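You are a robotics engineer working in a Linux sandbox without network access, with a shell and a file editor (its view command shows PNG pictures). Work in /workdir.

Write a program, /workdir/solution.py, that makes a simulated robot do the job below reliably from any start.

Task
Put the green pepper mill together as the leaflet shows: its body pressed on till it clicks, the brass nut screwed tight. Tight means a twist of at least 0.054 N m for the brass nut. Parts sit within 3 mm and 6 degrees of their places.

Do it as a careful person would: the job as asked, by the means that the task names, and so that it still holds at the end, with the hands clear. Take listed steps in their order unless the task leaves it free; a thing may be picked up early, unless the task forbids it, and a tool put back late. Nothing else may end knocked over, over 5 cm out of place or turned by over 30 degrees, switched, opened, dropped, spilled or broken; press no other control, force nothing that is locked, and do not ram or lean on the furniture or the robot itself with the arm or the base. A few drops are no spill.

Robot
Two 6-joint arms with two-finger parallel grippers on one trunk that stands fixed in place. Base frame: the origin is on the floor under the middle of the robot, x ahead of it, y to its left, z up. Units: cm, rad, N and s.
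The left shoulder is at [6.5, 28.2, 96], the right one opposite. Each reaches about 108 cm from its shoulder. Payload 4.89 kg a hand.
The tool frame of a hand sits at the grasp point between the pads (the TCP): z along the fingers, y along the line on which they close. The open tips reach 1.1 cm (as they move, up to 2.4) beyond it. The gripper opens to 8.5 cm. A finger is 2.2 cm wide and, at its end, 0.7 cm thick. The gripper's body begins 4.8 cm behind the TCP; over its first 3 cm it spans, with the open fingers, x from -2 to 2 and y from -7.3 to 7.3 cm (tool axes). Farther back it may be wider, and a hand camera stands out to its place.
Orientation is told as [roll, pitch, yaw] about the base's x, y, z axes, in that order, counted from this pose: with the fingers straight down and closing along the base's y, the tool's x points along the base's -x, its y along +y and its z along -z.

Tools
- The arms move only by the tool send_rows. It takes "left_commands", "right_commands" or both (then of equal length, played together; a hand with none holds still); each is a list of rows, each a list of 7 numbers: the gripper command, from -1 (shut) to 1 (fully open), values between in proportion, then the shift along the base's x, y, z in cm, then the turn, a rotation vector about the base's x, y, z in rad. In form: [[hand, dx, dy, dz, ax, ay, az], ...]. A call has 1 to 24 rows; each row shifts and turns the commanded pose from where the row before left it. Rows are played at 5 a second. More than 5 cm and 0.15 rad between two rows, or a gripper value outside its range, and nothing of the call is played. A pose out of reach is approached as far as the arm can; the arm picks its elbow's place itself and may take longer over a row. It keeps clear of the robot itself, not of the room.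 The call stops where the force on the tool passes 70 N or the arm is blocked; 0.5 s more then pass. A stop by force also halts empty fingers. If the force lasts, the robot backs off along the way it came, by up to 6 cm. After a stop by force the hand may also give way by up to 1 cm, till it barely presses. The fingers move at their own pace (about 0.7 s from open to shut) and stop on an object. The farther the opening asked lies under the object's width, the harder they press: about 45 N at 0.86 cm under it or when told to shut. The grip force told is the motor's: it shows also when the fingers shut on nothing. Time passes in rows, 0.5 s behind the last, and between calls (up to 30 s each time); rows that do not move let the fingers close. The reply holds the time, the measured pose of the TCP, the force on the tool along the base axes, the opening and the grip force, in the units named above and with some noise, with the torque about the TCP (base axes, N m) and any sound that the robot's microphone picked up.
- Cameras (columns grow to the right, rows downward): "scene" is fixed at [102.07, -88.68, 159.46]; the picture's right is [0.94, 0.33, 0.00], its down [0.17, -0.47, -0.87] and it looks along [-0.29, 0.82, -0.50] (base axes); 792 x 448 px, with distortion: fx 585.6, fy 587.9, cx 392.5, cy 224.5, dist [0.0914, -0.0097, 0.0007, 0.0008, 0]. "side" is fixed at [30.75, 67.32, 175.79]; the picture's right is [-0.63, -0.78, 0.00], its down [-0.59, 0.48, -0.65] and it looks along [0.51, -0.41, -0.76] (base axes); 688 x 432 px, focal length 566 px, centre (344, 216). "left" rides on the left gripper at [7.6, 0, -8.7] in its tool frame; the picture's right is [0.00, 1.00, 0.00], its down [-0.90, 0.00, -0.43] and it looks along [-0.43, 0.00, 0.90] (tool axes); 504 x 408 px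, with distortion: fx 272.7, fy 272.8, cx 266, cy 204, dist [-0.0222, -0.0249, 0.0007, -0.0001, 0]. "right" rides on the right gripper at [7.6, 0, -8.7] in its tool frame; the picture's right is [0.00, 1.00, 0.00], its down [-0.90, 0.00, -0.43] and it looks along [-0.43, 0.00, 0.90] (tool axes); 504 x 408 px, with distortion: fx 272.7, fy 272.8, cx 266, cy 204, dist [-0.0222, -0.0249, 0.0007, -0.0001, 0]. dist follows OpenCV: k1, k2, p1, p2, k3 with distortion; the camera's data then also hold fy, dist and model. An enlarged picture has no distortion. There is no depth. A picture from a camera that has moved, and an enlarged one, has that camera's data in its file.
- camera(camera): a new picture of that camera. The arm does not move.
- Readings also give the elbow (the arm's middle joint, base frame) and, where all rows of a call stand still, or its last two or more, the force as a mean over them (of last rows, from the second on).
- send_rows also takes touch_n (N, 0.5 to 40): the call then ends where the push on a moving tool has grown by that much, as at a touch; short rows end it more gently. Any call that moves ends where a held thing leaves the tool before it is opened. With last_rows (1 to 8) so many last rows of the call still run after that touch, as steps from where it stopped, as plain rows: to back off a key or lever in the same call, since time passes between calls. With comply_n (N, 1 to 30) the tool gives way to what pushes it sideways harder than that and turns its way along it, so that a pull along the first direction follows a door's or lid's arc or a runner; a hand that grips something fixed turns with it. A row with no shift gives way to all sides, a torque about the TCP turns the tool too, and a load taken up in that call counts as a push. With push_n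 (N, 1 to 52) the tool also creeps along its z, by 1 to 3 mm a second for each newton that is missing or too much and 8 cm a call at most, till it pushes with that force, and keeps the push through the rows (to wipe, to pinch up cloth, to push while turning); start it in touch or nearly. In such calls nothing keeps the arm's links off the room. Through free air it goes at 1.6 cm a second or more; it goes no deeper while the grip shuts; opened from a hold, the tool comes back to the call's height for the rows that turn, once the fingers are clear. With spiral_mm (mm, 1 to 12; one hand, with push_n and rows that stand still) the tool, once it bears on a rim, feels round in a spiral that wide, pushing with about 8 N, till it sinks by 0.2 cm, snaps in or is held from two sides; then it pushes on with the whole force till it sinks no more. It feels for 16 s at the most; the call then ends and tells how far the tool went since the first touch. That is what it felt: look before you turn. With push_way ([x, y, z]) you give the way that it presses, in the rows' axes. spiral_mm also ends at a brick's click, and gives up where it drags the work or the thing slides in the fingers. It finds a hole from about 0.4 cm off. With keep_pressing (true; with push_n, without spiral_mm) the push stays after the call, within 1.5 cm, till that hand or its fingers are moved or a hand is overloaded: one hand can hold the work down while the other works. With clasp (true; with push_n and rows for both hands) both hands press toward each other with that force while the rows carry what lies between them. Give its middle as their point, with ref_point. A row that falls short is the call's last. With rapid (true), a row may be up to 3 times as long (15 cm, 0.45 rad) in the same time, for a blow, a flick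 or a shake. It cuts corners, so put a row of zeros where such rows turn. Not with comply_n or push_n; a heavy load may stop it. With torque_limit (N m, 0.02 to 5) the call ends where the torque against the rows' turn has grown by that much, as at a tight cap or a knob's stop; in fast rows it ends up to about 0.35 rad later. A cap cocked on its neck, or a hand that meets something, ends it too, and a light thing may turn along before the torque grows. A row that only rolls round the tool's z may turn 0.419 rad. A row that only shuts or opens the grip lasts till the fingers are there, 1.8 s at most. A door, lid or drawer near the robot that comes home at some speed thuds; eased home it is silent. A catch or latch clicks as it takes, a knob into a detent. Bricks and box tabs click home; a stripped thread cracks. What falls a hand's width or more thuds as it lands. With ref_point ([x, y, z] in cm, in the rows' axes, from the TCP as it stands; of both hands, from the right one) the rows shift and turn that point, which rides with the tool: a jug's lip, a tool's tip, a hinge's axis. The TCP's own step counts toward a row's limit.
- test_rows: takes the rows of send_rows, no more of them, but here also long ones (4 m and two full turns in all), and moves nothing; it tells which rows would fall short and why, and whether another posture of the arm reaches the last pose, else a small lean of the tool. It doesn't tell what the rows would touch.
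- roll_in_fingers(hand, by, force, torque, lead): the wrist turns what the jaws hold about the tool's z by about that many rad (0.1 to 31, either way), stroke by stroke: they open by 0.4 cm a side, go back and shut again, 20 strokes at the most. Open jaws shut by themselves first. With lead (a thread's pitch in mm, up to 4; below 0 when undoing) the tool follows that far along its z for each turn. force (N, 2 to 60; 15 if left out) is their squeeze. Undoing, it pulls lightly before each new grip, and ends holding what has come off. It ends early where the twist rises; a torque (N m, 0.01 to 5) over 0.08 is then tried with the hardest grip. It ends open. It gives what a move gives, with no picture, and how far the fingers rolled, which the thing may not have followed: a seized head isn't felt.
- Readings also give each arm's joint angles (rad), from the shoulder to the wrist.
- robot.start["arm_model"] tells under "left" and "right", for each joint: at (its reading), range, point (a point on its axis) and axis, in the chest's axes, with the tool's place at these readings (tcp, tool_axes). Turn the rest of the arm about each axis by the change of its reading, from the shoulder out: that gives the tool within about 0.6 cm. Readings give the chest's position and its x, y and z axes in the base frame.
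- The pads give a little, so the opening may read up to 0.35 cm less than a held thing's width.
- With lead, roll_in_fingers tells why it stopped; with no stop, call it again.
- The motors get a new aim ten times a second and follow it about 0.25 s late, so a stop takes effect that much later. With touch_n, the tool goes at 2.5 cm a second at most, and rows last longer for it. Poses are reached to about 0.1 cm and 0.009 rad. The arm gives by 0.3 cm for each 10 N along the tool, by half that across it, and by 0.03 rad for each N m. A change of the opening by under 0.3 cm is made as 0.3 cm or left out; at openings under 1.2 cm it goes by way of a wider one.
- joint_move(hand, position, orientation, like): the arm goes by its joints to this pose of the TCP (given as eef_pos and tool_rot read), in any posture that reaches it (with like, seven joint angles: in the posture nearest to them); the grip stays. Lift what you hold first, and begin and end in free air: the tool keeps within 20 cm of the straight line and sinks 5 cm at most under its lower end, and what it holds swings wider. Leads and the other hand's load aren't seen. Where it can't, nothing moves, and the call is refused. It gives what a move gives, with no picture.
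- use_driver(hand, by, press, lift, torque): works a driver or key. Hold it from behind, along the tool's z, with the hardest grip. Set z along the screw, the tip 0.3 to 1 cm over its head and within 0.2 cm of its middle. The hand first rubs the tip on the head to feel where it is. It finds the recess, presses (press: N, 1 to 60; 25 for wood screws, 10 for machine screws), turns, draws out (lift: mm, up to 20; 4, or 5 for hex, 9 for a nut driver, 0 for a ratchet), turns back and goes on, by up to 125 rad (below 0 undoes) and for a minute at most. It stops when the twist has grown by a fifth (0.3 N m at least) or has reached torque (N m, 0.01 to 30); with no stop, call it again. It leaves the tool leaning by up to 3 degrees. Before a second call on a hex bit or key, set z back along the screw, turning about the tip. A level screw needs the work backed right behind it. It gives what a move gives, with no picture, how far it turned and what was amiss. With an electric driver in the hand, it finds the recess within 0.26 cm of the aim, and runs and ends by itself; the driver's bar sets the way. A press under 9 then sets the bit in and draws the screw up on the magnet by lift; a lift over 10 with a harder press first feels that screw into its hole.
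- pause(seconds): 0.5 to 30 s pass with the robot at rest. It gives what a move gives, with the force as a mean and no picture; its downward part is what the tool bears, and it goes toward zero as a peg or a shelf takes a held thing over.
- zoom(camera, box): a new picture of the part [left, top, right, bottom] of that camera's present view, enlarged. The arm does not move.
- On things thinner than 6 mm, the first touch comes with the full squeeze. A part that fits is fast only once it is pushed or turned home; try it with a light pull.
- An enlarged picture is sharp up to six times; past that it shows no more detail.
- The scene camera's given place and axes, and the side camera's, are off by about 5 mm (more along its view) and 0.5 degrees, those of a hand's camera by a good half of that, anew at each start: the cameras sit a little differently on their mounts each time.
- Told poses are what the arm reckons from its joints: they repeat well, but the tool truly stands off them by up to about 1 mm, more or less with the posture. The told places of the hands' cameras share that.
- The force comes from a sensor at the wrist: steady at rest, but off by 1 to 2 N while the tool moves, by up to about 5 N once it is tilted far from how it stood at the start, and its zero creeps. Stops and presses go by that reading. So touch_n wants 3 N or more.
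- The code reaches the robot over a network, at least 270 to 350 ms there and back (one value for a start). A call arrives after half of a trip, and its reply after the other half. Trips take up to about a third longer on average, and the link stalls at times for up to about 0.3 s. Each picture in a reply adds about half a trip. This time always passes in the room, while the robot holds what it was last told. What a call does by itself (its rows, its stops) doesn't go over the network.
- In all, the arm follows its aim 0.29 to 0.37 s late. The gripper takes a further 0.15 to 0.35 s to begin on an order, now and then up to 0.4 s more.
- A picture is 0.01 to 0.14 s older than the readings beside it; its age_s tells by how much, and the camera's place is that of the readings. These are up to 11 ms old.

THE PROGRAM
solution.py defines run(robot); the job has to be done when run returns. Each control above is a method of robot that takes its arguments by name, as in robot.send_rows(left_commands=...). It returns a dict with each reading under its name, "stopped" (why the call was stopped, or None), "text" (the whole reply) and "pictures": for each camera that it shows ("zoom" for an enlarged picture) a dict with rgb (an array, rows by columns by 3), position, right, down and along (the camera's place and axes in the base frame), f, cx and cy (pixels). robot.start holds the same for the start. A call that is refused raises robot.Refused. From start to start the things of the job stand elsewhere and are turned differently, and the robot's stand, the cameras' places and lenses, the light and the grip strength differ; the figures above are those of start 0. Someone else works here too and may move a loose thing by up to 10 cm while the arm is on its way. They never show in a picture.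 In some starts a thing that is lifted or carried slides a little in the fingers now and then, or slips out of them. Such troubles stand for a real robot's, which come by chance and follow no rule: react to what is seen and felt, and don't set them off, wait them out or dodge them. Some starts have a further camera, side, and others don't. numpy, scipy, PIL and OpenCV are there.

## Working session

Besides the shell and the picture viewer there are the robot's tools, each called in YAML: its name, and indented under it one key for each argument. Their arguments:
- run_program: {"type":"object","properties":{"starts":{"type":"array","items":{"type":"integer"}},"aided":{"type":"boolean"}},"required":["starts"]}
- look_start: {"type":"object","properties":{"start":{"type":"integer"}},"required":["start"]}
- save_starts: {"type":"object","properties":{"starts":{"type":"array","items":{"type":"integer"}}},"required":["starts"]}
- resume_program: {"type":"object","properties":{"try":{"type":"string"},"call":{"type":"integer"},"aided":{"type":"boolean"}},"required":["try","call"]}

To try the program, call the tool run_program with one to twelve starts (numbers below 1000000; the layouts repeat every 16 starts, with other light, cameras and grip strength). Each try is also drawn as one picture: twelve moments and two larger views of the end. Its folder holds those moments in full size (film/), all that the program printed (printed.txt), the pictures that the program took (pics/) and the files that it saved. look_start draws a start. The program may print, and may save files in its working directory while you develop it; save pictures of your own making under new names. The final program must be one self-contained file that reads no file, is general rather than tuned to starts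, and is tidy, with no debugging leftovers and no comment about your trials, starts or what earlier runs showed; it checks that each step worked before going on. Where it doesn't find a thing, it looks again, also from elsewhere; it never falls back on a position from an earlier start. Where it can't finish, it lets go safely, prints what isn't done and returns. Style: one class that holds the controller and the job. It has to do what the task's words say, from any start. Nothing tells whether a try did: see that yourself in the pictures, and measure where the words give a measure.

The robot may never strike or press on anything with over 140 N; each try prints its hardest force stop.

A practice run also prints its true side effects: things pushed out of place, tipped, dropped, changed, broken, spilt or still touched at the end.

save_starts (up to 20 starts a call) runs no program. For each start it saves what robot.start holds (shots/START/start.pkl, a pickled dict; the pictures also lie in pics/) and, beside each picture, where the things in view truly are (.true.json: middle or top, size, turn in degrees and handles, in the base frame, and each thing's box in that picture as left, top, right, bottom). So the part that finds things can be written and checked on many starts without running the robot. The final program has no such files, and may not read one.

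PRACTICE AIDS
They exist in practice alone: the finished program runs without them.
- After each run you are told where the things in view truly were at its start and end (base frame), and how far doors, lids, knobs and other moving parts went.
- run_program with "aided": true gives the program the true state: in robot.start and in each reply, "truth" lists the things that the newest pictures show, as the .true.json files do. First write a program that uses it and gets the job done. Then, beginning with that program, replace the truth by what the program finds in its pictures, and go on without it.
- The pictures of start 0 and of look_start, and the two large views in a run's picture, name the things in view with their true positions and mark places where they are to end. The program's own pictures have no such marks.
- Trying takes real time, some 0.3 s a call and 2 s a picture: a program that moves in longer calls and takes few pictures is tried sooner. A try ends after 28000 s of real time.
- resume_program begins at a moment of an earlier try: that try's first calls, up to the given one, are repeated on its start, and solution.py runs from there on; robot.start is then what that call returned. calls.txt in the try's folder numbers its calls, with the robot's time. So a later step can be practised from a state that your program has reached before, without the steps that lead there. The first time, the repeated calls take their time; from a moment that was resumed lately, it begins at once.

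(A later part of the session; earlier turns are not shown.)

```bash
cd /workdir; cat src/f_job.py src/g_move.py
```

```text
class MillAssembler:
    """Controls both arms and builds the mill. A step that fails raises RuntimeError and is tried anew."""

    def __init__(self, robot):
        self.robot, self.reading = robot, robot.start
        self.asked = dict.fromkeys(SIDE, FULL_OPENING)
        self.bias = dict.fromkeys(SIDE, np.zeros(3))
        self.camera_error = dict.fromkeys(SIDE, np.eye(4))
        self.height_error = dict.fromkeys(SIDE, 0.0)
        self.mount = {hand: inverted(camera_pose(robot.start["pictures"][hand])) @ self.tool(hand) for hand in SIDE}
        self.counter_tones = {}
        self.level, self.edge, self.free_counter = STANDARD_COUNTER, None, None
        self.counter, self.furniture = [], []
        self.things, self.built, self.planned_risk, self.daring = {}, [], 0.0, 1.0
        self.held, self.imprint = {}, None
        self.approaches = {key: [] for key in itertools.product(SIDE, SEAT)}

    # ------------------------------------------------------------ planning

    def risk(self, hand, joints, opening, things, snug=None, load=(), other=None):
        """How close postures come to anything. With snug, the hand may near the counter and those things closely."""
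        risks = barrier(joint_room(joints))
        reachable = risks < 4 * RISKY
        points, radii = arm_spheres(hand, joints[reachable], opening, load)
        groups = [(self.counter, 1 if snug is None else 4), (self.furniture, 1)]
        groups += [(solids_of({name: pose}), 4 if name in (snug or ()) else 1) for name, pose in things.items()]
        total = barrier(2 + nearest_gap(points[:, BULKY], radii[BULKY], points[:, LOWER_ARM], radii[LOWER_ARM]))
        for solids, weight in groups:
            if solids:
                gaps = np.min([distance(points, solid) - radii for solid in solids], 0)
                gaps[:, ARM.stop:] *= max(weight, self.daring)
                total += barrier(gaps.min(1))
        if load:
            total += np.clip(self.edge + 3 - points[:, -len(load[0]):, 0].mean(1), 0, 2)
        if other is not None:
            total += barrier(nearest_gap(points, radii, *other))
        risks[reachable] += total
        return np.where(reachable, risks, barrier(0.0))

    def visit_risk(self, hand, name, tools, rise, things, snug=()):
        """The risk of taking up or setting down a part at each of these tool poses."""
        backed = np.array([shift(z=-way) for way in (0, BACK_OFF / 2, BACK_OFF)])
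        raised = np.array([shift(z=way) for way in np.linspace(0, rise, 2 + int(rise / 7))[1:]])
        risks = np.zeros(len(tools))
        for poses, opening in ((tools[:, None] @ backed, WIDTH[name] + SLACK), (raised @ tools[:, None], WIDTH[name])):
            alive = risks < RISKY
            joints = joints_for(SIDE[hand], poses[alive])
            jumps = abs(np.diff(joints, axis=1)).max((1, 2), initial=0) > 1.5
            found = self.risk(hand, joints, opening, without(things, name), snug).max(1) + RISKY * jumps
            risks[alive] = np.maximum(risks[alive], found)
        return risks

    def best_pickup(self, hand, name, hold, things):
        """(risk, tool in the part's frame) for the best way round to take a part with this grasp."""
        holds = turn("z", AZIMUTHS[::6] if name == "shaft" else AZIMUTHS) @ hold
        tools = things[name] @ holds
        sight = np.linspace(self.eye(hand, tools), things[name][:3, 3] + 0.3 * UP, 20)
        hidden = np.any([distance(sight, solid).min(0) < 0 for solid in solids_of(without(things, name))], 0)
        stretched = np.minimum(barrier(joint_room(joints_for(SIDE[hand], shift(z=10) @ tools))), 3.0)
        tried = sum(tools[:, :3, 2] @ way > 0.9 for way in self.approaches[hand, name])
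        risks = self.visit_risk(hand, name, tools, 4.0, things) + 2.0 * hidden + stretched + 1.5 * tried
        return risks.min(), holds[risks.argmin()]

    def best_placing(self, hand, name, hold, goal, things, on_mill):
        """(risk, part's pose) for the best way round to set down a part at a goal."""
        poses = goal @ turn("z", AZIMUTHS)
        if not on_mill:
            outline = mapped(poses, outline_of({name: np.eye(4)}))
            gaps = [distance(outline, solid) for solid in solids_of(apart_from(things, name, goal)) + self.furniture]
            risks = barrier(np.min([*gaps, outline[..., 0] - self.edge], axis=(0, 2)))
            risks += self.visit_risk(hand, name, shift(z=0.3) @ poses @ hold, 4.0, things)
        else:
            stack = list(SEAT)[:list(SEAT).index(name)]
            risks = self.visit_risk(hand, name, shift(z=0.3) @ poses @ hold, rise_at_mill(name), things, stack)
            if name == "top":
                risks = ndimage.maximum_filter1d(risks, 7, mode="wrap")
        return risks.min(), poses[risks.argmin()]

    def best_way(self, name, things, goal, on_mill=True):
        """(risk, hand, tool in the part's frame) for the best way to bring a part to a goal in one go."""
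        best = (RISKY, None, None)
        for rank, hold in enumerate(grasps(name)):
            for hand in SIDE:
                if 0.4 * rank < best[0]:
                    risk, turned = self.best_pickup(hand, name, hold, things)
                    risk += 0.4 * rank
                    if risk < best[0]:
                        risk += self.best_placing(hand, name, turned, goal, things, on_mill)[0]
                        best = min(best, (risk, hand, turned), key=first)
        return best

    def best_press(self, site, things):
        """(risk, hand, its pose) for pressing on the body's rim at a site."""
        best, others = (RISKY, None, None), without(things, "foot", "shaft", "ring", "spring", "body")
        for tilt, hand in itertools.product((0, 15, 28), SIDE):
            poses = site @ shift(z=SEAT["body"]) @ turn("z", AZIMUTHS) @ corner_grasp("body", tilt, HEIGHT["body"])
            joints = joints_for(SIDE[hand], np.array([poses, shift(z=PRESS_RISE) @ poses]))
            travel = length((joints[1] - joints_for(SIDE[hand], self.tool(hand))) * JOINT_LEVER)
            risks = self.risk(hand, joints, PRESS_OPENING, others).max(0) + 0.004 * travel + 0.08 * tilt
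            best = min(best, (risks.min(), hand, poses[risks.argmin()]), key=first)
        return best

    def best_pair(self, site, things):
        """(risk, turning hand, its pose, the other hand's pose) for tightening the nut at a site."""
        best = (RISKY, None, None, None)
        over = site @ shift(z=SEAT["nut"]) @ turn("z", AZIMUTHS) @ grasps("nut")[0]
        for hand in SIDE:
            joints = joints_for(SIDE[hand], over)
            postures = np.array([joints, joints_for(SIDE[hand], shift(z=NUT_RISE) @ over)])
            turning = np.median(self.risk(hand, postures, WIDTH["nut"] + SLACK, without(things, "nut"), SEAT).max(0))
            points, radii = arm_spheres(hand, joints[::3], WIDTH["nut"] + SLACK)
            swept = points[:, :BULKY.stop].reshape(-1, 3), np.tile(radii[:BULKY.stop], len(points))
            for tilt in (85, 75) if turning < best[0] else ():
                holds = site @ shift(z=SEAT["top"]) @ turn("z", AZIMUTHS) @ grasp("top", tilt, 2.2, 0.9)
                poses = holds[:, None] @ np.array([shift(z=-way) for way in (0, BACK_OFF)])
                risks = self.risk(OTHER[hand], joints_for(-SIDE[hand], poses), FULL_OPENING - 1, without(things, "top"),
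                                  SEAT, other=swept).max(1) + turning + 0.03 * (85 - tilt)
                best = min(best, (risks.min(), hand, over[abs(joints[:, 5]).argmin()], holds[risks.argmin()]),
                           key=first)
        return best

    def free_spots(self, name, things, count):
        """Points on the bare counter with room for a part, the roomiest and handiest first."""
        grid = level_grid(MAP_X, MAP_Y, self.level)
        others = solids_of(without(things, name)) + self.furniture
        room = np.min([self.free_counter - 1, *(distance(grid + UP, solid) for solid in others)], 0)
        scores = np.minimum(room, 8) - 0.15 * np.hypot(np.maximum(grid[..., 0] - 68, 0) * 2, grid[..., 1])
        scores[room < RADIUS[name] + 1.2] = -np.inf
        spots = []
        while len(spots) < count and np.isfinite(scores.max()):
            spots.append(grid[np.unravel_index(scores.argmax(), scores.shape)])
            scores[length(grid - spots[-1]) < 5] = -np.inf
        return spots

    def resting_places(self, name, things, lying):
        """Poses for a part on free spots: standing, or else lying in various directions."""
        poses = [rest for rest in rests(name) if abs(lean(rest) - 90 * lying) < 12][:1]
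        return [shift(*spot) @ turn("z", yaw) @ pose for spot in self.free_spots(name, things, 6) for pose in poses
                for yaw in (AZIMUTHS[::3] if lying else [0.0])]

    def pickups(self, name, things):
        """(risk, tool in the part's frame, hand) for every way to take a part up, the safest first."""
        return sorted(((*self.best_pickup(hand, name, hold, things), hand) for hold in all_grasps(name) for hand in SIDE),
                      key=first)

    def moves(self, name, things, lying):
        """(risk, hand, tool in the part's frame, goal) for each place a part can be moved to, the safest first."""
        pickups, moves = self.pickups(name, things), []
        for goal in self.resting_places(name, things, lying):
            best = (RISKY, None, None, goal)
            for risk, hold, hand in pickups:
                if risk + 2 < best[0]:
                    placing = self.best_placing(hand, name, hold, goal, things, False)[0]
                    best = min(best, (risk + placing, hand, hold, goal), key=first)
            moves.append(best)
        return sorted((move for move in moves if move[1]), key=first)

    def onward_risk(self, name, things, standing_first):
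        """The risk of bringing a part to its seat, in one go or after standing it up elsewhere."""
        if not standing_first:
            return self.best_way(name, things, things["foot"] @ shift(z=SEAT[name]))[0]
        return min((risk / 2 + self.onward_risk(name, {**things, name: goal}, False)
                    for risk, _, _, goal in self.moves(name, things, False)[:3]), default=RISKY)

    def site_risk(self, site):
        """The summed risk of finishing the mill with its foot at this pose."""
        things, total = {**self.things, **self.group("foot", site)}, 0.0
        for name in (name for name in ORDER if name not in self.built):
            goal = site @ shift(z=SEAT[name])
            risk = self.best_way(name, things, goal)[0]
            if risk >= RISKY:
                risk = 6 + min(self.best_placing(hand, name, grasps(name)[0], goal, things, True)[0] for hand in SIDE)
            things[name], total = goal, total + risk
            if name == "body":
                total += self.best_press(site, things)[0]
        return total + 2 * self.best_pair(site, things)[0]

    def best_shift(self, name, handle):
        """(risk, hand, tool over the site, new site) for carrying the mill by its handle to where it frees a part."""
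        best, loose = (np.inf, None, None, None), without(self.things, *self.built)
        holds = np.concatenate([shift(z=SEAT[handle]) @ turn("z", AZIMUTHS) @ hold for hold in grasps(handle)])
        for site in (shift(*spot) for spot in self.free_spots("foot", loose, 24)):
            way = shift(z=MILL_LIFT) @ straight(self.site(), site, 2.0)
            gap = min(distance(mapped(way, outline_of({"foot": np.eye(4)})), solid).min() for solid in solids_of(loose))
            if gap < 0.6 or len(way) < 4 or self.pickups(name, {**loose, **self.group("foot", site)})[0][0] > RISKY / 2:
                continue
            onward = self.site_risk(site) + 0.3 * len(way)
            for hand in SIDE:
                risks = np.max([self.visit_risk(hand, handle, stop @ holds, 0.5, {**loose, **self.group("foot", stop)},
                                                self.built) for stop in (self.site(), *way, site)], 0)
                if risks.min() < RISKY:
                    best = min(best, (risks.min() + onward, hand, holds[risks.argmin()], site), key=first)
        return best

    def travel_risk(self, hand, joints):
        """The risk of postures for an arm as it is now, with its load, and with the other arm where it is."""
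        other, (name, held) = OTHER[hand], self.held.get(hand, (None, None))
        return self.risk(hand, joints, self.opening(hand), without(self.things, name),
                         load=[spheres_of(name, held)] if name else (),
                         other=arm_spheres(other, joints_for(SIDE[other], self.tool(other)), self.opening(other)))

    def route(self, hand, goal):
        """Postures between which straight joint moves bring the tool to a pose without touching anything."""
        ends = joints_for(SIDE[hand], np.array([self.tool(hand), goal]))
        risks = self.travel_risk(hand, ends)
        require(risks[1] < 8 * RISKY, f"the {hand} arm can't go there")
        limit = max(4.0, 1.05 * risks.max())
        path = self.cheapest_path(hand, np.vstack([ends, detours(hand, ends)]), limit)
        if path is None:
            ways = np.array([self.way_out(hand, end) for end in ends])
            path = self.cheapest_path(hand, np.vstack([ends, *ways, detours(hand, ways[:, -1])]), 2 * limit)
        require(path is not None, f"there is no free way for the {hand} arm")
        return path

    def way_out(self, hand, joints):
        """Postures that lead from a cramped one, step by step, to where there is more room."""
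        random, way = np.random.default_rng(0), [joints]
        for _ in range(12):
            trials = way[-1] + 3 * unit(random.normal(size=(120, 6))) / JOINT_LEVER
            way.append(trials[self.travel_risk(hand, trials).argmin()])
        return way[1:]

    def cheapest_path(self, hand, nodes, limit):
        """The best way from the first posture to the second, by way of the others, within a limit of risk; or None."""
        nodes = nodes[self.travel_risk(hand, nodes) <= limit]
        spans = length((nodes[:, None] - nodes) * JOINT_LEVER)
        costs, known = spans + 12.0, set()
        while True:
            totals, before = dijkstra(costs, indices=0, return_predecessors=True)
            if np.isinf(totals[1]):
                return None
            path = [1]
            while path[0]:
                path.insert(0, before[path[0]])
            fresh = set(zip(path, path[1:])) - known
            if not fresh:
                return nodes[path]
            for a, b in fresh:
                risks = self.travel_risk(hand, np.linspace(nodes[a], nodes[b], 3 + int(spans[a, b] / 1.2)))
                costs[a, b] = 12 + spans[a, b] * (1 + 1.5 * risks.mean()) if risks.max() <= limit else np.inf
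            known |= fresh

    # -------------------------------------------------------------- moving

    def act(self, control, **arguments):
        """Use a control of the robot, keep its readings, and notice when a part has left the fingers."""
        self.reading = reply = getattr(self.robot, control)(**arguments)
        require("blocked" not in str(reply["stopped"]), "an arm was blocked")
        if self.held and "left the tool" in str(reply["stopped"]):
            self.reading = self.robot.pause(seconds=1.0)
        for hand, (name, held) in list(self.held.items()):
            if self.reading[hand + "_opening"] < 0.4 * WIDTH[name]:
                del self.held[hand]
                self.things.pop(name, None)
                if self.is_on_mill(name, self.tool(hand) @ held):
                    self.things[name] = self.seat(name)
                raise RuntimeError(f"the {name} slipped out of the fingers")
        return reply

    def tool(self, hand):
        pose = shift(*(self.reading[hand + "_eef_pos"] + self.bias[hand]))
        pose[:3, :3] = Rotation.from_euler("xyz", self.reading[hand + "_tool_rot"]).as_matrix()
        return pose @ DOWNWARD

    def opening(self, hand):
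        return round(float(self.reading[hand + "_opening"]), 1)

    def send(self, hand, steps, **limits):
        """Play steps (shift and turn) with the grip as it is; tells whether they ran to their end."""
        rows = [[2 * self.asked[hand] / FULL_OPENING - 1, *map(float, step)] for step in steps]
        return not any(self.act("send_rows", **{hand + "_commands": rows[k:k + 24]}, **limits)["stopped"]
                       for k in range(0, len(rows), 24))

    def follow(self, hand, poses, **limits):
        steps = np.hstack([np.diff(poses[:, :3, 3], axis=0), rotation_between(poses[:-1], poses[1:])])
        return self.send(hand, steps, **limits)

    def slide(self, hand, goal, step=1.5, **limits):
        """Move the tool straight to a pose; tells whether it got there."""
        return self.follow(hand, straight(self.tool(hand), goal, step), **limits)

    def go(self, hand, goal):
        """Move the tool to a pose, round whatever is in the way."""
        postures = self.route(hand, goal)
        for start, end in zip(postures, postures[1:]):
            for count in itertools.count(2):
                poses = arm_at(SIDE[hand], np.linspace(start, end, count))[0]
                if (length(np.diff(poses[:, :3, 3], axis=0)).max() < 3.5
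                        and length(rotation_between(poses[:-1], poses[1:])).max() < 0.13):
                    break
            require(self.follow(hand, poses), f"the {hand} arm was stopped on its way")

    def set_opening(self, hand, width):
        if abs(width - self.asked[hand]) > 0.01:
            self.asked[hand] = min(width, FULL_OPENING)
            self.send(hand, np.zeros((1, 6)))

    def park(self, hand):
        if length(self.tool(hand)[:3, 3] - HOME[hand][:3, 3]) > 3:
            self.go(hand, HOME[hand])
```

```bash
cd /workdir; cat src/i_steps.py
```

```text
    # ------------------------------------------------------------ handling

    def approach(self, hand, name, tool):
        require(self.slide(hand, tool, 0.5, touch_n=6), f"the hand met something on its way to the {name}")

    def grip(self, hand, name):
        self.set_opening(hand, 0.0)
        excess = self.opening(hand) - WIDTH[name]
        require(-0.45 < excess < (0.9 if name == "body" else 0.45), f"the fingers didn't get the {name}")

    def pick(self, hand, name, hold):
        """Take a loose part with the tool at hold in the part's frame, and lift it."""
        self.approaches[hand, name].append((self.things[name] @ hold)[:3, 2])
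        self.park(OTHER[hand])
        self.set_opening(hand, WIDTH[name] + SLACK)
        ready, views, gone = hold @ shift(z=-BACK_OFF), [], f"the {name} isn't where it was"
        self.go_to_see(hand, {name: self.things[name]}, self.things[name] @ ready, (18, 24), self.things[name] @ hold)
        require(self.track(hand, name, views, 0.6), gone)
        self.go(hand, self.things[name] @ ready)
        require(self.track(hand, name, views, 0.3), gone)
        self.slide(hand, self.things[name] @ ready)
        self.approach(hand, name, self.things[name] @ hold)
        require(self.track(hand, name, views, 0.1), gone)
        self.slide(hand, self.things[name] @ hold)
        self.grip(hand, name)
        held = inverted(self.tool(hand)) @ self.things[name]
        self.held[hand] = name, shift(y=-middle(name, held)[1]) @ held
        self.learn_hold(hand)
        self.lift(hand)

    def lift(self, hand):
        """Raise the held part clear of the counter or of the mill."""
        name, held = self.held[hand]
        pose = self.tool(hand) @ held
        clear = SEAT[name] + rise_at_mill(name) if self.is_on_mill(name, pose) else 4 + RADIUS[name] * (lean(pose) > 45)
        self.slide(hand, shift(z=max(self.level + clear - pose[2, 3], 0)) @ self.tool(hand))

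    def lower(self, hand, goal, stages):
        """Lower the held part to a pose, in stages (height, step), until it touches; gives how far above it stopped."""
        def move(height, step):
            return self.slide(hand, shift(z=height) @ goal @ inverted(self.held[hand][1]), step, touch_n=4)

        for count, stage in enumerate(stage for stage in stages if stage[0] < self.height_over(hand, goal) - 0.2):
            if not count or stage == stages[-1]:
                self.check_hold(hand)
                move(self.height_over(hand, goal), 0.2)
            if not move(*stage):
                break
        return self.height_over(hand, goal)

    def height_over(self, hand, goal):
        return (self.tool(hand) @ self.held[hand][1])[2, 3] - goal[2, 3]

    def feel_for_hole(self, hand, goal):
        """Press the held part lightly down the hole's chamfer, or else feel round for it; gives the height left."""
        for search in ({}, {"spiral_mm": 4 if self.held[hand][0] == "shaft" else 2}):
            if 0.3 < self.height_over(hand, goal) < 1.5:
                self.send(hand, np.zeros((8, 6)), push_n=7, push_way=[0, 0, -1], **search)
        return max(self.height_over(hand, goal), 0.0)

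    def release(self, hand):
        """Open the fingers and draw the hand back."""
        name, held = self.held.pop(hand)
        self.things[name] = self.tool(hand) @ held
        self.set_opening(hand, WIDTH[name] + SLACK)
        self.slide(hand, self.tool(hand) @ shift(z=-BACK_OFF))

    def put_down(self, hand, goal):
        """Set the held part on the counter."""
        self.check_hold(hand)
        name, held = self.held[hand]
        risk, above = self.best_placing(hand, name, inverted(held), shift(z=0.7) @ goal, self.things, False)
        require(risk < RISKY, f"the {name} can't be set down there")
        goal = shift(z=-0.7) @ above
        self.go(hand, shift(z=4) @ goal @ inverted(held))
        short = self.lower(hand, goal, [(1.5, 0.5), (-1.0, 0.12)])
        if name == "shaft" and short > 0 and not is_lying(goal):
            short = self.feel_for_hole(hand, goal)
        require(abs(short) < (0.45 if name == "shaft" else 0.95), f"the {name} didn't come to rest where it should")
        self.release(hand)
        self.things[name] = goal
        require(self.track(hand, name, [], 0.3), f"the {name} didn't stay where it was put")

    def put_on(self, hand):
        """Lower the held part to its seat on the mill."""
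        self.check_hold(hand)
        name, held = self.held[hand]
        risk, seat = self.best_placing(hand, name, inverted(held), self.seat(name), self.things, True)
        require(risk < RISKY, f"the {name} can't be put on as it is held")
        yaw, rise = heading(seat), rise_at_mill(name)

        def goal(ahead=0.0, aside=0.0, twist=0.0):
            return self.site() @ turn("z", yaw) @ shift(ahead, aside, SEAT[name]) @ turn("z", twist)

        self.locate_mill(hand, shift(z=rise) @ seat @ inverted(held))
        require(name != "shaft" or self.site_risk(self.site()) < self.planned_risk + RISKY, "the foot stands badly now")
        self.go(hand, shift(z=rise) @ goal() @ inverted(held))
        stages = [(rise, 0.5), (rise - 2, 0.5), (max(rise - 5, 1.5), 0.15), (1.5, 0.5), (-0.35, 0.12)]
        for offset in TWISTS if name == "top" else NUDGES:
            short = self.lower(hand, goal(*offset), stages)
            if name in ("shaft", "ring", "body", "guide") and short > 0:
                short = self.feel_for_hole(hand, goal())
            require(short > -0.28, f"there is no seat under the {name}")
            require(short < 3.2, f"the {name} doesn't go onto the shaft")
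            if short < (1.0 if name == "spring" else 0.3):
                return self.release(hand)
            self.slide(hand, shift(z=0.5) @ self.tool(hand))
        raise RuntimeError(f"the {name} stays {short:.1f} cm above its seat")

    def is_seated(self, hand, name):
        """Look whether a part that was let go on the mill sits in its place; it counts as built if so."""
        seat = self.site() @ turn("z", heading(self.things[name])) @ shift(z=SEAT[name])
        view = self.look(hand, outline_of({name: seat}))
        pose, support = self.fit_part(name, seat, [view], 0.1, tipping=0.02 if name == "shaft" else 0.06)
        if support < 0.65 * SURE[name] or lean(pose) > 5 or length(middle(name, pose) - middle(name, seat)) > 0.4:
            return False
        self.built.append(name)
        if name == "shaft":
            self.things["foot"] = seat @ shift(z=-SEAT[name])
        self.things[name] = self.seat(name)
        return True

    # ------------------------------------------------------------- the job

    def place_foot(self):
        """Leave the foot where it stands if the mill can be built there, or else move it to a better site."""
        best = (self.site_risk(self.things["foot"]) - 3, None, None, None)
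        for spot in self.free_spots("foot", self.things, 16):
            risk, hand, hold = self.best_way("foot", self.things, shift(*spot), on_mill=False)
            if hand:
                best = min(best, (risk + self.site_risk(shift(*spot)), hand, hold, shift(*spot)), key=first)
        _, hand, hold, site = best
        if hand:
            self.pick(hand, "foot", hold)
            self.put_down(hand, site)
        self.built, self.planned_risk = ["foot"], self.site_risk(self.site())

    def make_way(self, name):
        """Move or turn a part, or else a neighbour of it or of the mill, so that it can be brought to its seat.

        Where there is no such move, narrower gaps round the hand are allowed for this step; then the mill gives way.
        """
        def remoteness(part):
            return min(length(middle(part, self.things[part]) - middle(other, self.things[other])) + handicap
                       for other, handicap in ((name, 0), ("foot", 3)))

        neighbours = sorted(without(self.things, "rack", name, *self.built), key=remoteness)[:3]
        choices = [(name, False), (name, True), *((part, False) for part in neighbours)]
        moves = functools.lru_cache(lambda part, lying: self.moves(part, self.things, lying))
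        best = (np.inf,)
        for rank, (twice, (part, lying)) in enumerate(itertools.product((False, True), choices)):
            for risk, hand, hold, goal in moves(part, lying) if best[0] > RISKY else ():
                if risk + rank + 6 < best[0]:
                    onward = self.onward_risk(name, {**self.things, part: goal}, twice)
                    if onward < RISKY:
                        best = min(best, (risk + rank + onward, part, hand, hold, goal), key=first)
        if best[1:]:
            _, part, hand, hold, goal = best
            self.pick(hand, part, hold)
            self.put_down(hand, goal)
        elif self.daring < MOST_DARING:
            self.daring = MOST_DARING
        else:
            self.shift_mill(name)

    def shift_mill(self, name):
        """Carry the mill, as far as it is built, out of the way of a part."""
        handle = "body" if "body" in self.built else "foot"
        _, hand, hold, site = self.best_shift(name, handle)
        require(hand, f"no hand can get at the {name}")
        self.seize(hand, handle, hold)
        start = self.site() @ hold
        if self.slide(hand, shift(z=MILL_LIFT) @ start, 0.4):
            self.slide(hand, shift(z=MILL_LIFT) @ site @ hold, 0.5, touch_n=6)
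        travel = shift(*(self.tool(hand) - start)[:2, 3])
        self.slide(hand, shift(z=0.6) @ travel @ start, 0.4, touch_n=4)
        self.slide(hand, shift(z=-0.5) @ travel @ start, 0.12, touch_n=4)
        self.things.update(self.group("foot", travel @ self.things["foot"]))
        self.let_go(hand)
        self.locate_mill(hand, self.tool(hand))

    def seize(self, hand, name, hold):
        """Grip a part of the mill, with the tool at hold over its site."""
        self.park(OTHER[hand])
        self.set_opening(hand, WIDTH[name] + SLACK + 0.45 * (name == "top"))
        self.locate_mill(hand, self.site() @ hold @ shift(z=-BACK_OFF))
        self.go(hand, self.site() @ hold @ shift(z=-BACK_OFF))
        self.approach(hand, name, self.site() @ hold)
        self.grip(hand, name)

    def add(self, name):
        """Bring a part to its seat on the mill."""
        if self.is_on_mill(name, self.things[name]):
            hand = max(SIDE, key=lambda hand: self.tool(hand)[0, 3])
            self.locate_mill(hand, self.tool(hand))
            if self.is_seated(hand, name):
                return
        elif name == "shaft" and self.site_risk(self.site()) > self.planned_risk + 10:
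            self.place_foot()
        for moves_left in (5, 4, 3, 2, 1, 0):
            _, hand, hold = self.best_way(name, self.things, self.seat(name))
            if hand:
                break
            require(moves_left, f"the {name} can't be brought to the mill")
            self.make_way(name)
        self.pick(hand, name, hold)
        try:
            self.put_on(hand)
        except RuntimeError as trouble:
            if hand not in self.held or name == "spring":
                raise
            print(f"Trouble: {trouble}.")
            self.lift(hand)
            self.put_on(hand)
        require(self.is_seated(hand, name), f"the {name} doesn't sit right")

    def press_body(self):
        """Press on the body's rim with two fingertips until it clicks."""
        site = self.site()
        _, hand, pose = self.best_press(site, self.things)
        require(hand, "no hand can press the body")
        self.park(OTHER[hand])
        self.set_opening(hand, PRESS_OPENING)
        self.locate_mill(hand, shift(z=PRESS_RISE) @ pose)
        pose = self.site() @ inverted(site) @ pose
        self.go(hand, shift(z=PRESS_RISE) @ pose)
        self.slide(hand, shift(z=0.7) @ pose, 0.5, touch_n=5)
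        self.slide(hand, shift(z=-0.5) @ pose, 0.12, touch_n=4)
        on_rim = -0.45 < self.tool(hand)[2, 3] - pose[2, 3] < 0.6
        clicked = on_rim and any(self.push(hand, force) for force in (32, 42))
        self.slide(hand, shift(z=PRESS_RISE) @ pose)
        require(clicked, "the body didn't click")

    def push(self, hand, force):
        self.send(hand, np.zeros((12, 6)), push_n=force, push_way=[0, 0, -1])
        return "snap" in self.reading["text"]

    def tighten(self):
        """Hold the top with one hand and screw the nut down with the other."""
        site = self.site()
        _, hand, over, hold = self.best_pair(site, self.things)
        require(hand, "the two hands can't both reach the mill")
        over, hold, holder = shift(z=-SEAT["nut"]) @ inverted(site) @ over, inverted(site) @ hold, OTHER[hand]
        self.seize(holder, "top", hold)
        self.set_opening(hand, WIDTH["nut"] + SLACK)
        self.screw_nut(hand, over)
        self.let_go(holder)

    def find_nut(self, hand, over, heights):
        """Measure the nut's place from these heights over it, with the fingers open."""
        views, nut = [], self.things["nut"]
        for height in heights:
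            self.slide(hand, shift(*nut[:3, 3] + height * UP) @ over, 0.5, touch_n=5)
            views.append(self.look(hand, outline_of({"nut": nut})))
            nut, _ = fit(turned_shape(("nut", 0.0)), nut, views, (0.2, 0.2, 0.25, 0, 0, 0))
        self.things["nut"] = nut

    def screw_nut(self, hand, over):
        """Run the nut down, feel that it is tight, and turn the shaft back to the middle of its play in the top."""
        self.go(hand, shift(*self.things["nut"][:3, 3] + NUT_RISE * UP) @ over)
        self.find_nut(hand, over, (NUT_RISE, 0.3))
        self.slide(hand, shift(*self.things["nut"][:3, 3]) @ over)
        rolls = (self.act("roll_in_fingers", hand=hand, by=31.0, force=15, torque=0.08, lead=PITCH) for _ in range(6))
        require(any("twist" in str(roll["stopped"]) for roll in rolls), "the nut turns without getting tight")
        self.grip(hand, "nut")
        slack = self.twist(hand, 0.0)
        torques = (self.twist(hand, -0.06) - slack for _ in range(12))
        torque = next((torque for torque in torques if torque > 0.1), None)
        require(torque, "the nut doesn't feel tight")
        self.twist(hand, GRIP_GIVE * min(torque, 0.16) + SQUARE_PLAY)
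        self.set_opening(hand, WIDTH["nut"] + SLACK)
        before = self.things["nut"][2, 3]
        self.things["nut"] = shift(z=-NUT_TRAVEL) @ self.things["nut"]
        self.find_nut(hand, over, (0.3, NUT_RISE))
        require(self.things["nut"][2, 3] < max(before, self.things["foot"][2, 3] + SEAT["nut"] + 0.1) - NUT_TRAVEL / 2,
                "the nut hasn't come down")

    def twist(self, hand, angle):
        """Turn the tool about the vertical; gives the torque on it after that."""
        count = 1 + int(abs(angle) / 0.1)
        self.send(hand, [[0, 0, 0, 0, 0, angle / count]] * count + [[0] * 6] * 4)
        return self.reading[hand + "_torque"][2]

    def let_go(self, hand):
        """Open the fingers a little, and draw the hand back."""
        self.set_opening(hand, self.opening(hand) + SLACK)
        self.slide(hand, self.tool(hand) @ shift(z=-BACK_OFF), 1.0)

    def put_away(self, hand):
        """Set the held part down: back where it was, or else on a free spot."""
        self.lift(hand)
        self.check_hold(hand)
        name, held = self.held[hand]
        places = [(5.0 * lying, goal) for lying in (False, True)
                  for goal in self.resting_places(name, self.things, lying)]
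        if name in self.things and not self.is_on_mill(name, self.things[name]):
            places.append((0.0, self.things[name]))
        costs = [cost + self.best_placing(hand, name, inverted(held), shift(z=0.7) @ goal, self.things, False)[0]
                 for cost, goal in places]
        for k in np.argsort(costs)[:3]:
            try:
                return self.put_down(hand, places[k][1])
            except RuntimeError:
                if hand not in self.held:
                    return
                self.lift(hand)
        self.leave(hand)

    def leave(self, hand):
        """Lower the held part right where it is until it rests on something, and let go of it."""
        self.slide(hand, shift(z=self.level - self.tool(hand)[2, 3]) @ self.tool(hand), 0.5, touch_n=4)
        self.release(hand)

    def clear_hands(self):
        """Set down what is held, and take both hands away."""
        for hand in sorted(SIDE, key=lambda hand: -self.tool(hand)[2, 3]):
            if hand in self.held:
                self.put_away(hand)
            elif self.tool(hand)[2, 3] < self.level + SHAFT_TIP + 4:
                self.let_go(hand)
        for hand in SIDE:
            self.park(hand)

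    def attempt(self, step, *arguments):
        """Do a step; if it fails, clear the hands, find everything anew and try again."""
        for count in range(ATTEMPTS):
            try:
                if count:
                    self.clear_hands()
                    if step not in (self.map_counter, self.clear_hands):
                        self.take_stock("right" if count % 2 else "left")
                return step(*arguments)
            except Exception as trouble:
                print(f"Trouble: {trouble}.")
        raise RuntimeError("no attempt is left")

    def assemble(self):
        steps = [("find the parts", self.map_counter), ("place the foot", self.place_foot)]
        for name in ORDER:
            steps.append((f"put on the {name}", self.add, name))
            if name == "body":
                steps.append(("press the body home", self.press_body))
        steps.append(("tighten the nut", self.tighten))
        try:
            while steps:
                self.attempt(*steps[0][1:])
                steps, self.daring = steps[1:], 1.0
        except RuntimeError:
            print("Not done: " + ", ".join(step[0] for step in steps) + ".")
        try:
            self.attempt(self.clear_hands)
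        except RuntimeError:
            print("Not done: take the hands away.")


def run(robot):
    MillAssembler(robot).assemble()
```

```bash
cd /workdir; cat src/a_head.py src/a_shapes.py src/e_grasp.py; cat dev/addon.py; cat dev/d.sh
```

```text
"""Assembles the pepper mill: foot, shaft, ring, spring, body, guide, top, nut.

Lengths are in cm. A pose is a 4 x 4 matrix in the base frame. A part's own
frame has its origin in the middle of its underside and z along its axis.
"""
import functools
import itertools

import cv2
import numpy as np
from scipy import ndimage
from scipy.optimize import least_squares
from scipy.sparse.csgraph import dijkstra
from scipy.spatial.transform import Rotation

SIDE = {"left": 1, "right": -1}
OTHER = {"left": "right", "right": "left"}
UP = np.array([0.0, 0.0, 1.0])
DOWNWARD = np.diag([-1.0, 1.0, -1.0, 1.0])
FULL_OPENING = 8.5
PAD_HALF_WIDTH = 1.1

# Half-sections of the parts: corners (radius, height, whether the corner shows as a line).
PROFILE = {
    "foot": [(1.6, 0, 0), (3.1, 0, 1), (3.1, 0.2, 1), (3.1, 1.48, 1), (3.0, 1.6, 1), (2.25, 1.6, 0), (2.25, 2.5, 1),
             (2.14, 2.6, 1), (1.94, 2.6, 1), (1.84, 2.5, 1), (1.84, 1.6, 0), (1.48, 1.6, 1)],
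    "shaft": [(0, 0, 0), (0.3, 0, 0), (0.3, 1.1, 0), (1.1, 1.1, 1), (0.72, 2.7, 1), (0.32, 2.7, 0), (0.32, 16.5, 0),
              (0.2, 16.9, 0), (0.2, 17.9, 0), (0.12, 18, 0), (0, 18, 0)],
    "ring": [(1.33, 0, 1), (1.79, 0, 1), (1.8, 1.8, 1), (1.04, 1.8, 1), (0.94, 1.6, 1)],
    "spring": [(0, 0, 0), (0.69, 0, 0), (0.69, 2.4, 0), (0, 2.4, 0)],
    "body": [(2.34, 0, 1), (2.76, 0, 1), (2.86, 0.9, 0), (2.79, 1.8, 0), (2.29, 3.8, 0), (2.08, 5.8, 0), (2.09, 7, 0),
             (2.28, 8.8, 0), (2.59, 10.3, 0), (2.6, 10.9, 0), (2.45, 11.2, 1), (1.56, 11.2, 1), (1.49, 11.06, 1),
             (1.45, 3.0, 0), (2.3, 1.2, 0)],
    "guide": [(0.64, 0, 1), (1.29, 0, 0), (1.45, 0.15, 0), (1.45, 1.2, 0), (1.9, 1.2, 1), (1.9, 1.5, 1), (0.9, 1.5, 0),
              (0.9, 2.4, 1), (0.8, 2.5, 1), (0.47, 2.5, 1)],
    "top": [(0, 0, 0), (2.33, 0, 1), (2.35, 0.14, 1), (1.99, 0.53, 0), (2.51, 1.4, 0), (2.76, 2.43, 0), (2.57, 3.3, 0),
            (1.85, 4.08, 0), (0.9, 4.37, 0), (0, 4.4, 0)],
    "nut": [(0, 0, 0), (1.07, 0, 1), (1.09, 1.23, 0), (0.8, 1.6, 1), (0, 1.6, 0)],
}

# Edges of the fully open pads, in the tool frame.
PAD_LINES = [[(x0, s * y0, z0), (x1, s * y1, z1)] for s in (-1, 1) for (x0, y0, z0), (x1, y1, z1) in (
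    ((-1.1, 4.26, -2.62), (-1.1, 4.26, 0.4)), ((1.1, 4.41, -2.62), (1.1, 4.41, 0.4)),
    ((1.1, 4.92, -2.62), (1.1, 4.92, 0.4)), ((-1.1, 4.28, -2.62), (-1.1, 4.42, -2.62)),
    ((1.1, 4.41, -2.62), (-1.1, 4.41, -2.62)), ((1.0, 4.33, 0.92), (1.0, 4.8, 0.92)))]
HEIGHT = {name: max(corner[1] for corner in profile) for name, profile in PROFILE.items()}
RADIUS = {name: max(corner[0] for corner in profile) for name, profile in PROFILE.items()}

# The leaflet's easel: half its depth and length, its height, and how far behind its middle the top edge lies.
LEAFLET = (9.65, 21.0, 26.5, 5.6)

# Cylinders (radius, bottom, top) that cover each thing.
BANDS = {name: [(RADIUS[name], 0, HEIGHT[name])] for name in PROFILE}
BANDS.update(foot=[(3.1, 0, 1.6), (2.25, 1.6, 2.6)], shaft=[(1.1, 1.1, 2.7), (0.42, 0, 18)], rack=[(4.6, 0, 1.8)],
             body=[(2.86, 0, 3.2), (2.6, 3.2, 11.2)], guide=[(1.9, 0, 1.5), (0.9, 1.5, 2.5)])

# The leaflet's order, and how high above the counter each part comes to rest (the nut: before it is turned).
SEAT = {"foot": 0.0, "shaft": 0.56, "ring": 1.6, "spring": 3.2, "body": 1.65, "guide": 11.6, "top": 13.1, "nut": 18.0}
ORDER = list(SEAT)[1:]
SHAFT_TIP = SEAT["shaft"] + HEIGHT["shaft"]
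SHAFT_IN_RACK = 0.7
SQUARE = (0.3, 2.7, 16.5)

# The spring's underside is dark, so its bright patch lies this much higher than it does.
COIL_SHADE = 0.1

# How wide each part is where it is held.
WIDTH = {"foot": 4.5, "shaft": 0.6, "ring": 3.55, "spring": 1.4, "body": 4.25, "guide": 1.8, "top": 5.45, "nut": 2.15}
SLACK, BACK_OFF = 1.6, 6.0

# Colours as tones (see there) over those of the counter: middle and spread.
COLOUR = {
    "counter": ((0, 0, 0), (0.35, 0.15, 0.1)), "steel": ((0.4, -0.3, -0.15), (0.35, 0.12, 0.08)),
    "white": ((1.0, -0.33, -0.14), (0.3, 0.15, 0.12)), "green": ((0, -1.15, 0.13), (0.6, 0.35, 0.15)),
    "brass": ((0.15, 0.15, 0.88), (0.6, 0.25, 0.3)), "wood": ((0.53, 0.05, 0.26), (0.25, 0.12, 0.1)),
}
COLOUR_OF = {"foot": "steel", "shaft": "steel", "ring": "white", "spring": "steel", "body": "green",
             "guide": "white", "top": "green", "nut": "brass", "rack": "wood"}

# ---------------------------------------------------------- parts and grasps

def first(items):
    return items[0]


def require(condition, trouble):
    if not condition:
        raise RuntimeError(trouble)


def middle(name, pose):
    return pose[:3, 3] + pose[:3, 2] * BANDS[name][-1][2] / 2


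def solids_of(things):
    return [cylinder(pose, *band) for name, pose in things.items() for band in BANDS[name]]


def outline_of(things):
    """Points on the outsides of things."""
    angles = np.linspace(0, 2 * np.pi, 6, endpoint=False)
    return np.concatenate([mapped(pose, np.array([(radius * np.cos(a), radius * np.sin(a), z) for a in angles
                                                  for radius, bottom, top in BANDS[name]
                                                  for z in np.linspace(bottom, top, 2 + int((top - bottom) / 4))]))
                           for name, pose in things.items()])


def spheres_of(name, pose):
    """Rows of x, y, z and radius that roughly cover a part."""
    rows = []
    for radius, bottom, top in BANDS[name]:
        inset = min(0.6 * radius, (top - bottom) / 2)
        heights = np.linspace(bottom + inset, top - inset, 1 + int((top - bottom) / 2))
        rows += [(*(pose[:3, 3] + z * pose[:3, 2]), 0.3 + 1.1 * radius) for z in heights]
    return np.array(rows)


def without(things, *names):
    return {name: pose for name, pose in things.items() if name not in names}


def apart_from(things, name, pose):
    """The things that a part at this pose has to stay out of: the shaft may stand in its rack."""
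    return without(things, name, "rack") if name == "shaft" and not is_lying(pose) else without(things, name)


TILTS = (0, 20, 40, -20, 10, 30, 52, -40)


def grasp(name, tilt, height, depth, across=0.0):
    """The tool in a part's frame: the pads reach depth past the part's axis at this height."""
    return shift(z=height) @ pointing(tilt, 0) @ shift(-across, 0, depth - finger_reach(WIDTH[name]))


def corner_grasp(name, tilt, height):
    """A grasp with the pads' lowest corner at this height."""
    across = PAD_HALF_WIDTH * np.clip(tilt / 28, -1, 1)
    return grasp(name, tilt, height + (PAD_HALF_WIDTH - abs(across)) * abs(np.sin(np.radians(tilt))), 0, across)


def shallow_grasp(name, tilt, height, beyond):
    """A grasp for a lying part: the pads' tips cross its axis at this height, and reach only so far beyond it."""
    return grasp(name, tilt, height, 0, beyond / np.cos(np.radians(tilt)) - PAD_HALF_WIDTH)


@functools.lru_cache(None)
def grasps(name):
    """The ways to hold a part for putting it on, the best first."""
    if name == "shaft":
        return [*(grasp(name, tilt, 7.0, 1.25) for tilt in (40, 50, 62)),
                *(shallow_grasp(name, tilt, 6.5, 0.6) for tilt in (50, 62))]
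    if name == "body":
        return [*(grasp(name, tilt, 6.3, 1.65) for tilt in (50, 60, 72)),
                *(grasp(name, tilt, 7.6, 1.4) for tilt in (42, 60, 80))]
    if name == "spring":
        return [*(corner_grasp(name, tilt, 0.7) for tilt in (42, 50)), shallow_grasp(name, 50, 1.3, 0.5)]
    if name == "top":
        return [grasp(name, tilt, 2.5, 1.6) for tilt in TILTS]
    height = {"foot": 1.72, "ring": 1.0, "guide": 1.63, "nut": 0.35}[name]
    return [corner_grasp(name, tilt, height) for tilt in ((42, 50) if name == "ring" else TILTS)]


@functools.lru_cache(None)
def all_grasps(name):
    """Those, and further ways that only serve to move a part or to turn it over."""
    if name in ("foot", "guide"):
        return grasps(name)
    if name == "shaft":
        more = [grasp(name, 90, height, 0.9 - 0.052 * height) for height in (4.5, 7, 10, 12.5)]
        inverse = [grasp(name, 90, 10.5, 0.5), *(shallow_grasp(name, 55, height, 0.45) for height in (7.5, 11))]
    elif name == "body":
        more = [grasp(name, tilt, height, 1.2) for tilt in (72, 90, 108, 120) for height in (5.2, 7.4)]
        inverse = [grasp(name, tilt, 5.4, 1.3) for tilt in (45, 65, 90)]
    else:
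        inverse = [grasp(name, tilt, HEIGHT[name] / 2, min(RADIUS[name] - spare, 1.3))
                   for tilt, spare in ((90, 0.2), (79, 0.38), (101, 0.38))]
        inverse += [grasp(name, tilt, 2.2, 1.2) if name == "top" else corner_grasp(name, tilt, 0.4) for tilt in TILTS]
        inverse += [shallow_grasp(name, tilt, HEIGHT[name] / 2, RADIUS[name] - 0.2) for tilt in (40, 62)]
        more = inverse
    return grasps(name) + more + [shift(z=HEIGHT[name]) @ turn("y", np.pi) @ hold for hold in inverse]


def contact(name, held):
    """The frame, in the tool's, where the pads touch a held part; its z lies along the part."""
    return shift(z=finger_reach(WIDTH[name]) - 0.8) @ turn("y", np.arctan2(held[0, 2], held[2, 2]))


def rise_at_mill(name):
    """How far above its seat a part is clear of the mill."""
    return (HEIGHT["foot"] if name == "shaft" else SHAFT_TIP) + 2.5 - SEAT[name]


def straight(start, end, step):
    """Poses along a straight way, at most step apart."""
    way, rotation = end[:3, 3] - start[:3, 3], rotation_between(start, end)
    shares = np.linspace(0, 1, 2 + int(max(length(way) / step, length(rotation) / 0.1)))
    poses = turn(unit(rotation), shares * length(rotation)) @ start
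    poses[:, :3, 3] = start[:3, 3] + shares[:, None] * way
    return poses


def barrier(gap):
    """Grows steeply as a gap closes; RISKY is reached at about half a centimetre."""
    return np.maximum(gap - 0.3, 0.01) ** -2.0


def nearest_gap(points, radii, centres, sizes):
    """The least gap between two sets of spheres, for each of the leading entries."""
    products = points @ np.swapaxes(centres, -1, -2)
    squares = dot(points, points)[..., None] + dot(centres, centres)[..., None, :] - 2 * products
    return (np.sqrt(np.maximum(squares, 0)) - radii[:, None] - sizes).min((-1, -2))


def arm_spheres(hand, joints, opening, load=()):
    """Centres and radii of the spheres over an arm, its hand and its load, in that order."""
    tools, centres, radii = arm_at(SIDE[hand], joints)
    carried = np.vstack([hand_spheres(opening), *load])
    return np.concatenate([centres, mapped(tools, carried[:, :3])], -2), np.append(radii, carried[:, 3])


def detours(hand, ends):
    """Postures that may serve on the way between two others."""
    side = SIDE[hand]
    start, goal = arm_at(side, ends)[0]
    inward = unit((SHOULDER * [1, side, 1] - goal[:3, 3]) * [1, 1, 0])
    steps = ((0, 5, 0), (0, 12, 0), (0, 22, 0), (0, 0, 8), (8, 8, 0), (8, 18, 0), (18, 22, 0), (20, 8, 0))
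    near = joints_for(side, np.array([shift(*(back * inward + up * UP)) @ end @ shift(z=-out)
                                      for end in (start, goal) for back, up, out in steps]))
    mixed = np.hstack([near[:, :3], np.roll(near[:, 3:], len(steps), 0)])
    return np.vstack([joints_for(side, np.array([HOME[hand], shift(18, -16 * side, 2) @ HOME[hand]])), near, mixed])


RISKY, MOST_DARING = 25.0, 3.0
AZIMUTHS = np.radians(np.arange(0, 360, 15))
HOME = {hand: shift(36, 30 * side, 122) @ DOWNWARD for hand, side in SIDE.items()}
SURVEY = ((56, 8, 5, 0), (66, 14, 15, -45), (62, 8, -10, -115), (60, -2, 15, 40), (70, 8, 28, 0))
SURVEY_HEIGHT, STANDARD_COUNTER = 121.5, 90.0
SURE = dict(dict.fromkeys(SEAT, 0.62), shaft=0.45, spring=0.5, mill=0.4)
LOOK_ALIKE = ("ring", "spring", "nut")
KEPT, SLID, SWUNG = ((0.01, 0.03, 0.01, 0.003, 0.003, 0.003), (0.03, 0.03, 0.35, 0.003, 0.005, 0.003),
                     (0.35, 0.04, 0.35, 0.02, 0.15, 0.02))
NUDGES = ((0, 0), (0, 0), (0.1, 0), (-0.1, 0), (0, 0.1), (0, -0.1))
TWISTS = tuple((0, 0, np.radians(angle)) for angle in (0, 22, 45, -22, 10, -35))
PRESS_OPENING, PRESS_RISE, MILL_LIFT = 3.3, 8.0, 3.4
PITCH, NUT_TRAVEL, NUT_RISE = 0.7, 0.5, 4.0
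SQUARE_PLAY, GRIP_GIVE = 0.22, 1.15
ATTEMPTS = 5
SEARCH_ORDER = ("shaft", "body", "top", "foot", "guide", "ring", "nut", "spring")

# ---- development add-on
import pickle, time, traceback, sys, base64
OPT={}
#OPT
np.set_printoptions(precision=2, suppress=True, linewidth=200)
TRUE_NAME={'mill foot':'foot','mill shaft':'shaft','grinding ring':'ring','mill spring':'spring','green mill body':'body','shaft guide':'guide','green mill top':'top','brass nut':'nut','shaft rack':'rack'}
LOG=[]; TRUTH={}; FITS=[]
DBG=open('dbg.txt','w')
def P(*a): print(*a,file=DBG,flush=True)
_print=print
def print(*a,**k):
    _print(*a,**k)
    if sys.exc_info()[0] not in (None,RuntimeError): _print(traceback.format_exc()[-900:],file=DBG,flush=True); _print('BUG')
    if not k: _print(*a,file=DBG,flush=True)
_fit=fit
def fit(shape,pose,views,spread,pivot=None,hiders=()):
    out=_fit(shape,pose,views,spread,pivot,hiders)
    FITS.append(out[1])
    v=views[-1]
    if 'idx' in v:
        pts=shown_edges(shape,out[0],v,hiders)[0]; c,r,_=project(v,pts)
        e=LOG[v['idx']]
        if out[1]>=e.get('support',-1)-.0: e['support']=out[1]; e['edge']=np.c_[c,r].astype(np.float32)
    return out
_fc=fit_coils
def fit_coils(*a):
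    out=_fc(*a); FITS.append(out[1]); return out
class Spy:
    def __init__(s,robot): s._r=robot; s.start=robot.start; s.Refused=robot.Refused; s.n=0
    def __getattr__(s,k):
        f=getattr(s._r,k)
        def g(**a):
            r=f(**a); s.n+=1
            tr=r.get('truth')
            if tr:
                for t in (tr['things'] if isinstance(tr,dict) else tr):
                    if t['name'] in TRUE_NAME: TRUTH[TRUE_NAME[t['name']]]=dict(t,n=s.n)
            if k=='roll_in_fingers': P('      rolled',r['text'].split('fingers rolled:')[-1][:24].replace('\n',' '),r[a['hand']+'_eef_pos'])
            if 'heard' in r['text']: P('      heard',r['text'].split('heard')[1][:60].split('\n')[0])
            if r.get('stopped') and 'as much as was asked' not in r['stopped']: P('      stopped',k,r['stopped'][:150])
            return r
        return g
class Dev(MillAssembler):
    tag=''
    def T(s): return f"[{s.robot.n}|{s.reading['t']:.0f}]"
    def err(s,name,pose=None):
        t=TRUTH.get(name)
        if not t: return ''
        pose=s.things.get(name) if pose is None else pose
        if pose is None: return f"true {t['centre']}"
        return f"err{middle(name,pose)-t['centre']} lean {lean(pose):.0f}/{t.get('tilt')}"+('' if t['n']==s.robot.n else ' (old)')
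    def look(s,hand,things=None,margin=.8):
        v=super().look(hand,things,margin); v['idx']=len(LOG)
        LOG.append(dict({k:v[k] for k in ('f','cx','cy','told','pose','tool','opening','counter tones')},jpg=cv2.imencode('.png',v['rgb'])[1],hand=hand,n=s.robot.n,tag=traceback.extract_stack()[-2].name.replace('picture_of_',''),truth=dict(TRUTH),things=dict(s.things),held=dict(s.held),built=list(s.built)))
        return v
    def identify(s,hand,name,views):
        del FITS[:]; n=len(LOG); ok=super().identify(hand,name,views)
        P(s.T(),'identify',name,ok,f'#{n}+{len(LOG)-n}',np.sort(FITS)[::-1][:3],s.err(name)); return ok
    def track(s,hand,name,views,reach):
        del FITS[:]
        try: return super().track(hand,name,views,reach)
        finally: P('    track',name,f'#{len(LOG)-1}',np.array(FITS),s.err(name))
    def check_hold(s,hand):
        del FITS[:]; b=s.held[hand][1]; r=super().check_hold(hand); n,a=s.held[hand]
        P('    hold',f'#{len(LOG)-1}',np.array(FITS),'SLID' if length(middle(n,a)-middle(n,b))>.06 or length(rotation_between(a,b))>.02 else '',middle(n,a)-middle(n,b),f'{np.degrees(length(rotation_between(a,b))):.1f}',s.err(n,s.tool(hand)@a)); return r
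    def pick(s,hand,name,hold):
        t=s.things[name]@hold
        P(s.T(),'pick',name,hand,f'tilt {180-lean(hold):.0f} world {180-lean(t):.0f}',t[:3,3]); super().pick(hand,name,hold); P('    opening',s.reading[hand+'_opening'],s.reading[hand+'_grip_force'])
    def lower(s,hand,goal,careful):
        r=super().lower(hand,goal,careful); P('  ',s.T(),f'lowered, short {r:.2f}',s.reading[hand+'_wrist_force'],goal[:3,3]); return r
    def feel_for_hole(s,hand,goal):
        n=s.robot.n; r=super().feel_for_hole(hand,goal); n==s.robot.n or P('  ',s.T(),f'felt, short {r:.2f}',s.reading[hand+'_wrist_force']); return r
    def twist(s,hand,a):
        r=super().twist(hand,a); P('    twist',a,s.reading[hand+'_torque']); return r
    def find_hold(s,hand):
        del FITS[:]; b=s.held[hand][1]; r=super().find_hold(hand); n,a=s.held[hand]
        P('    FINDHOLD',f'#{len(LOG)-2}',np.array(FITS),middle(n,a)-middle(n,b),f'{np.degrees(length(rotation_between(a,b))):.1f}',s.err(n,s.tool(hand)@a)); return r
    def find_nut(s,hand,over,h):
        del FITS[:]; super().find_nut(hand,over,h); P('    nut',np.array(FITS),s.things['nut'][:3,3]-s.things['foot'][:3,3],s.err('nut'))
    def place_foot(s):
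        super().place_foot(); P('    site',s.things['foot'][:3,3],f'risk {s.planned_risk:.1f} edge {s.edge}')
    def put_on(s,hand):
        name=s.held[hand][0]; drop=OPT.get('drop',{}).pop(name,None)
        if drop:
            spot=s.free_spots(name,s.things,1)[0]; held=s.held[hand][1]; best=None
            for az in AZIMUTHS:
              for az2 in AZIMUTHS[::2]:
                pose=turn('z',az)@turn('y',np.radians(drop[0]))@turn('z',az2); pose=shift(*spot+drop[1]*UP-middle(name,pose))@pose
                t=pose@inverted(held); j=joints_for(SIDE[hand],t[None]); c=s.travel_risk(hand,j)[0]+.003*length((j[0]-joints_for(SIDE[hand],s.tool(hand)))*JOINT_LEVER)
                if best is None or c<best[0]: best=(c,t)
            s.go(hand,best[1]); del s.held[hand]; s.things.pop(name); s.set_opening(hand,WIDTH[name]+2.5); s.act('pause',seconds=2)
            raise RuntimeError('TEST DROP')
        return super().put_on(hand)
    def locate_mill(s,hand,near):
        super().locate_mill(hand,near); o=OPT.get('offset',{}).get(s.held.get(hand,[0])[0])
        if o is not None: s.things['foot']=shift(*o)@s.things['foot']
    def is_seated(s,hand,name):
        del FITS[:]; r=super().is_seated(hand,name); P('  ',s.T(),'seated',name,r,f'#{len(LOG)-1}',np.array(FITS),s.err(name)); return r
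    def attempt(s,step,*a):
        s.steps=getattr(s,'steps',0)+1
        if s.steps<=OPT.get('skip',0): return
        if s.steps>OPT.get('last',99): raise KeyboardInterrupt
        P(s.T(),'==',step.__name__,*a); r=super().attempt(step,*a)
        pickle.dump({k:v for k,v in s.__dict__.items() if k not in('robot','reading','imprint')},open(f'state{s.robot.n}.pkl','wb')); return r
def run(robot):
    spy=Spy(robot)
    if 'state' in OPT:
        state,pics=pickle.loads(base64.b64decode(OPT['state'])); spy.start=dict(robot.start,pictures={h:dict(p,rgb=np.zeros((408,504,3))) for h,p in pics.items()})
    job=Dev(spy)
    if 'drops' in OPT: OPT['drop']=OPT['drops'][int(robot.start['pictures']['left']['rgb'].sum())%len(OPT['drops'])]; P('DROPS',OPT['drop'])
    if 'state' in OPT: job.__dict__.update(state); job.steps=0; spy.n=OPT['n']
    try: job.assemble()
    except KeyboardInterrupt: pass
    except Exception: P(traceback.format_exc()); _print('CRASH')
    finally: pickle.dump(LOG,open('log.pkl','wb'))
#!/bin/bash
# d.sh RUN from_pattern n
grep -v "identify .* True" /workdir/runs/$1/dbg.txt | sed -n "/$2/,\$p" | head -${3:-30} | sed 's/  */ /g; s/\[ /[/g; s/ \]/]/g' | cut -c1-130
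```

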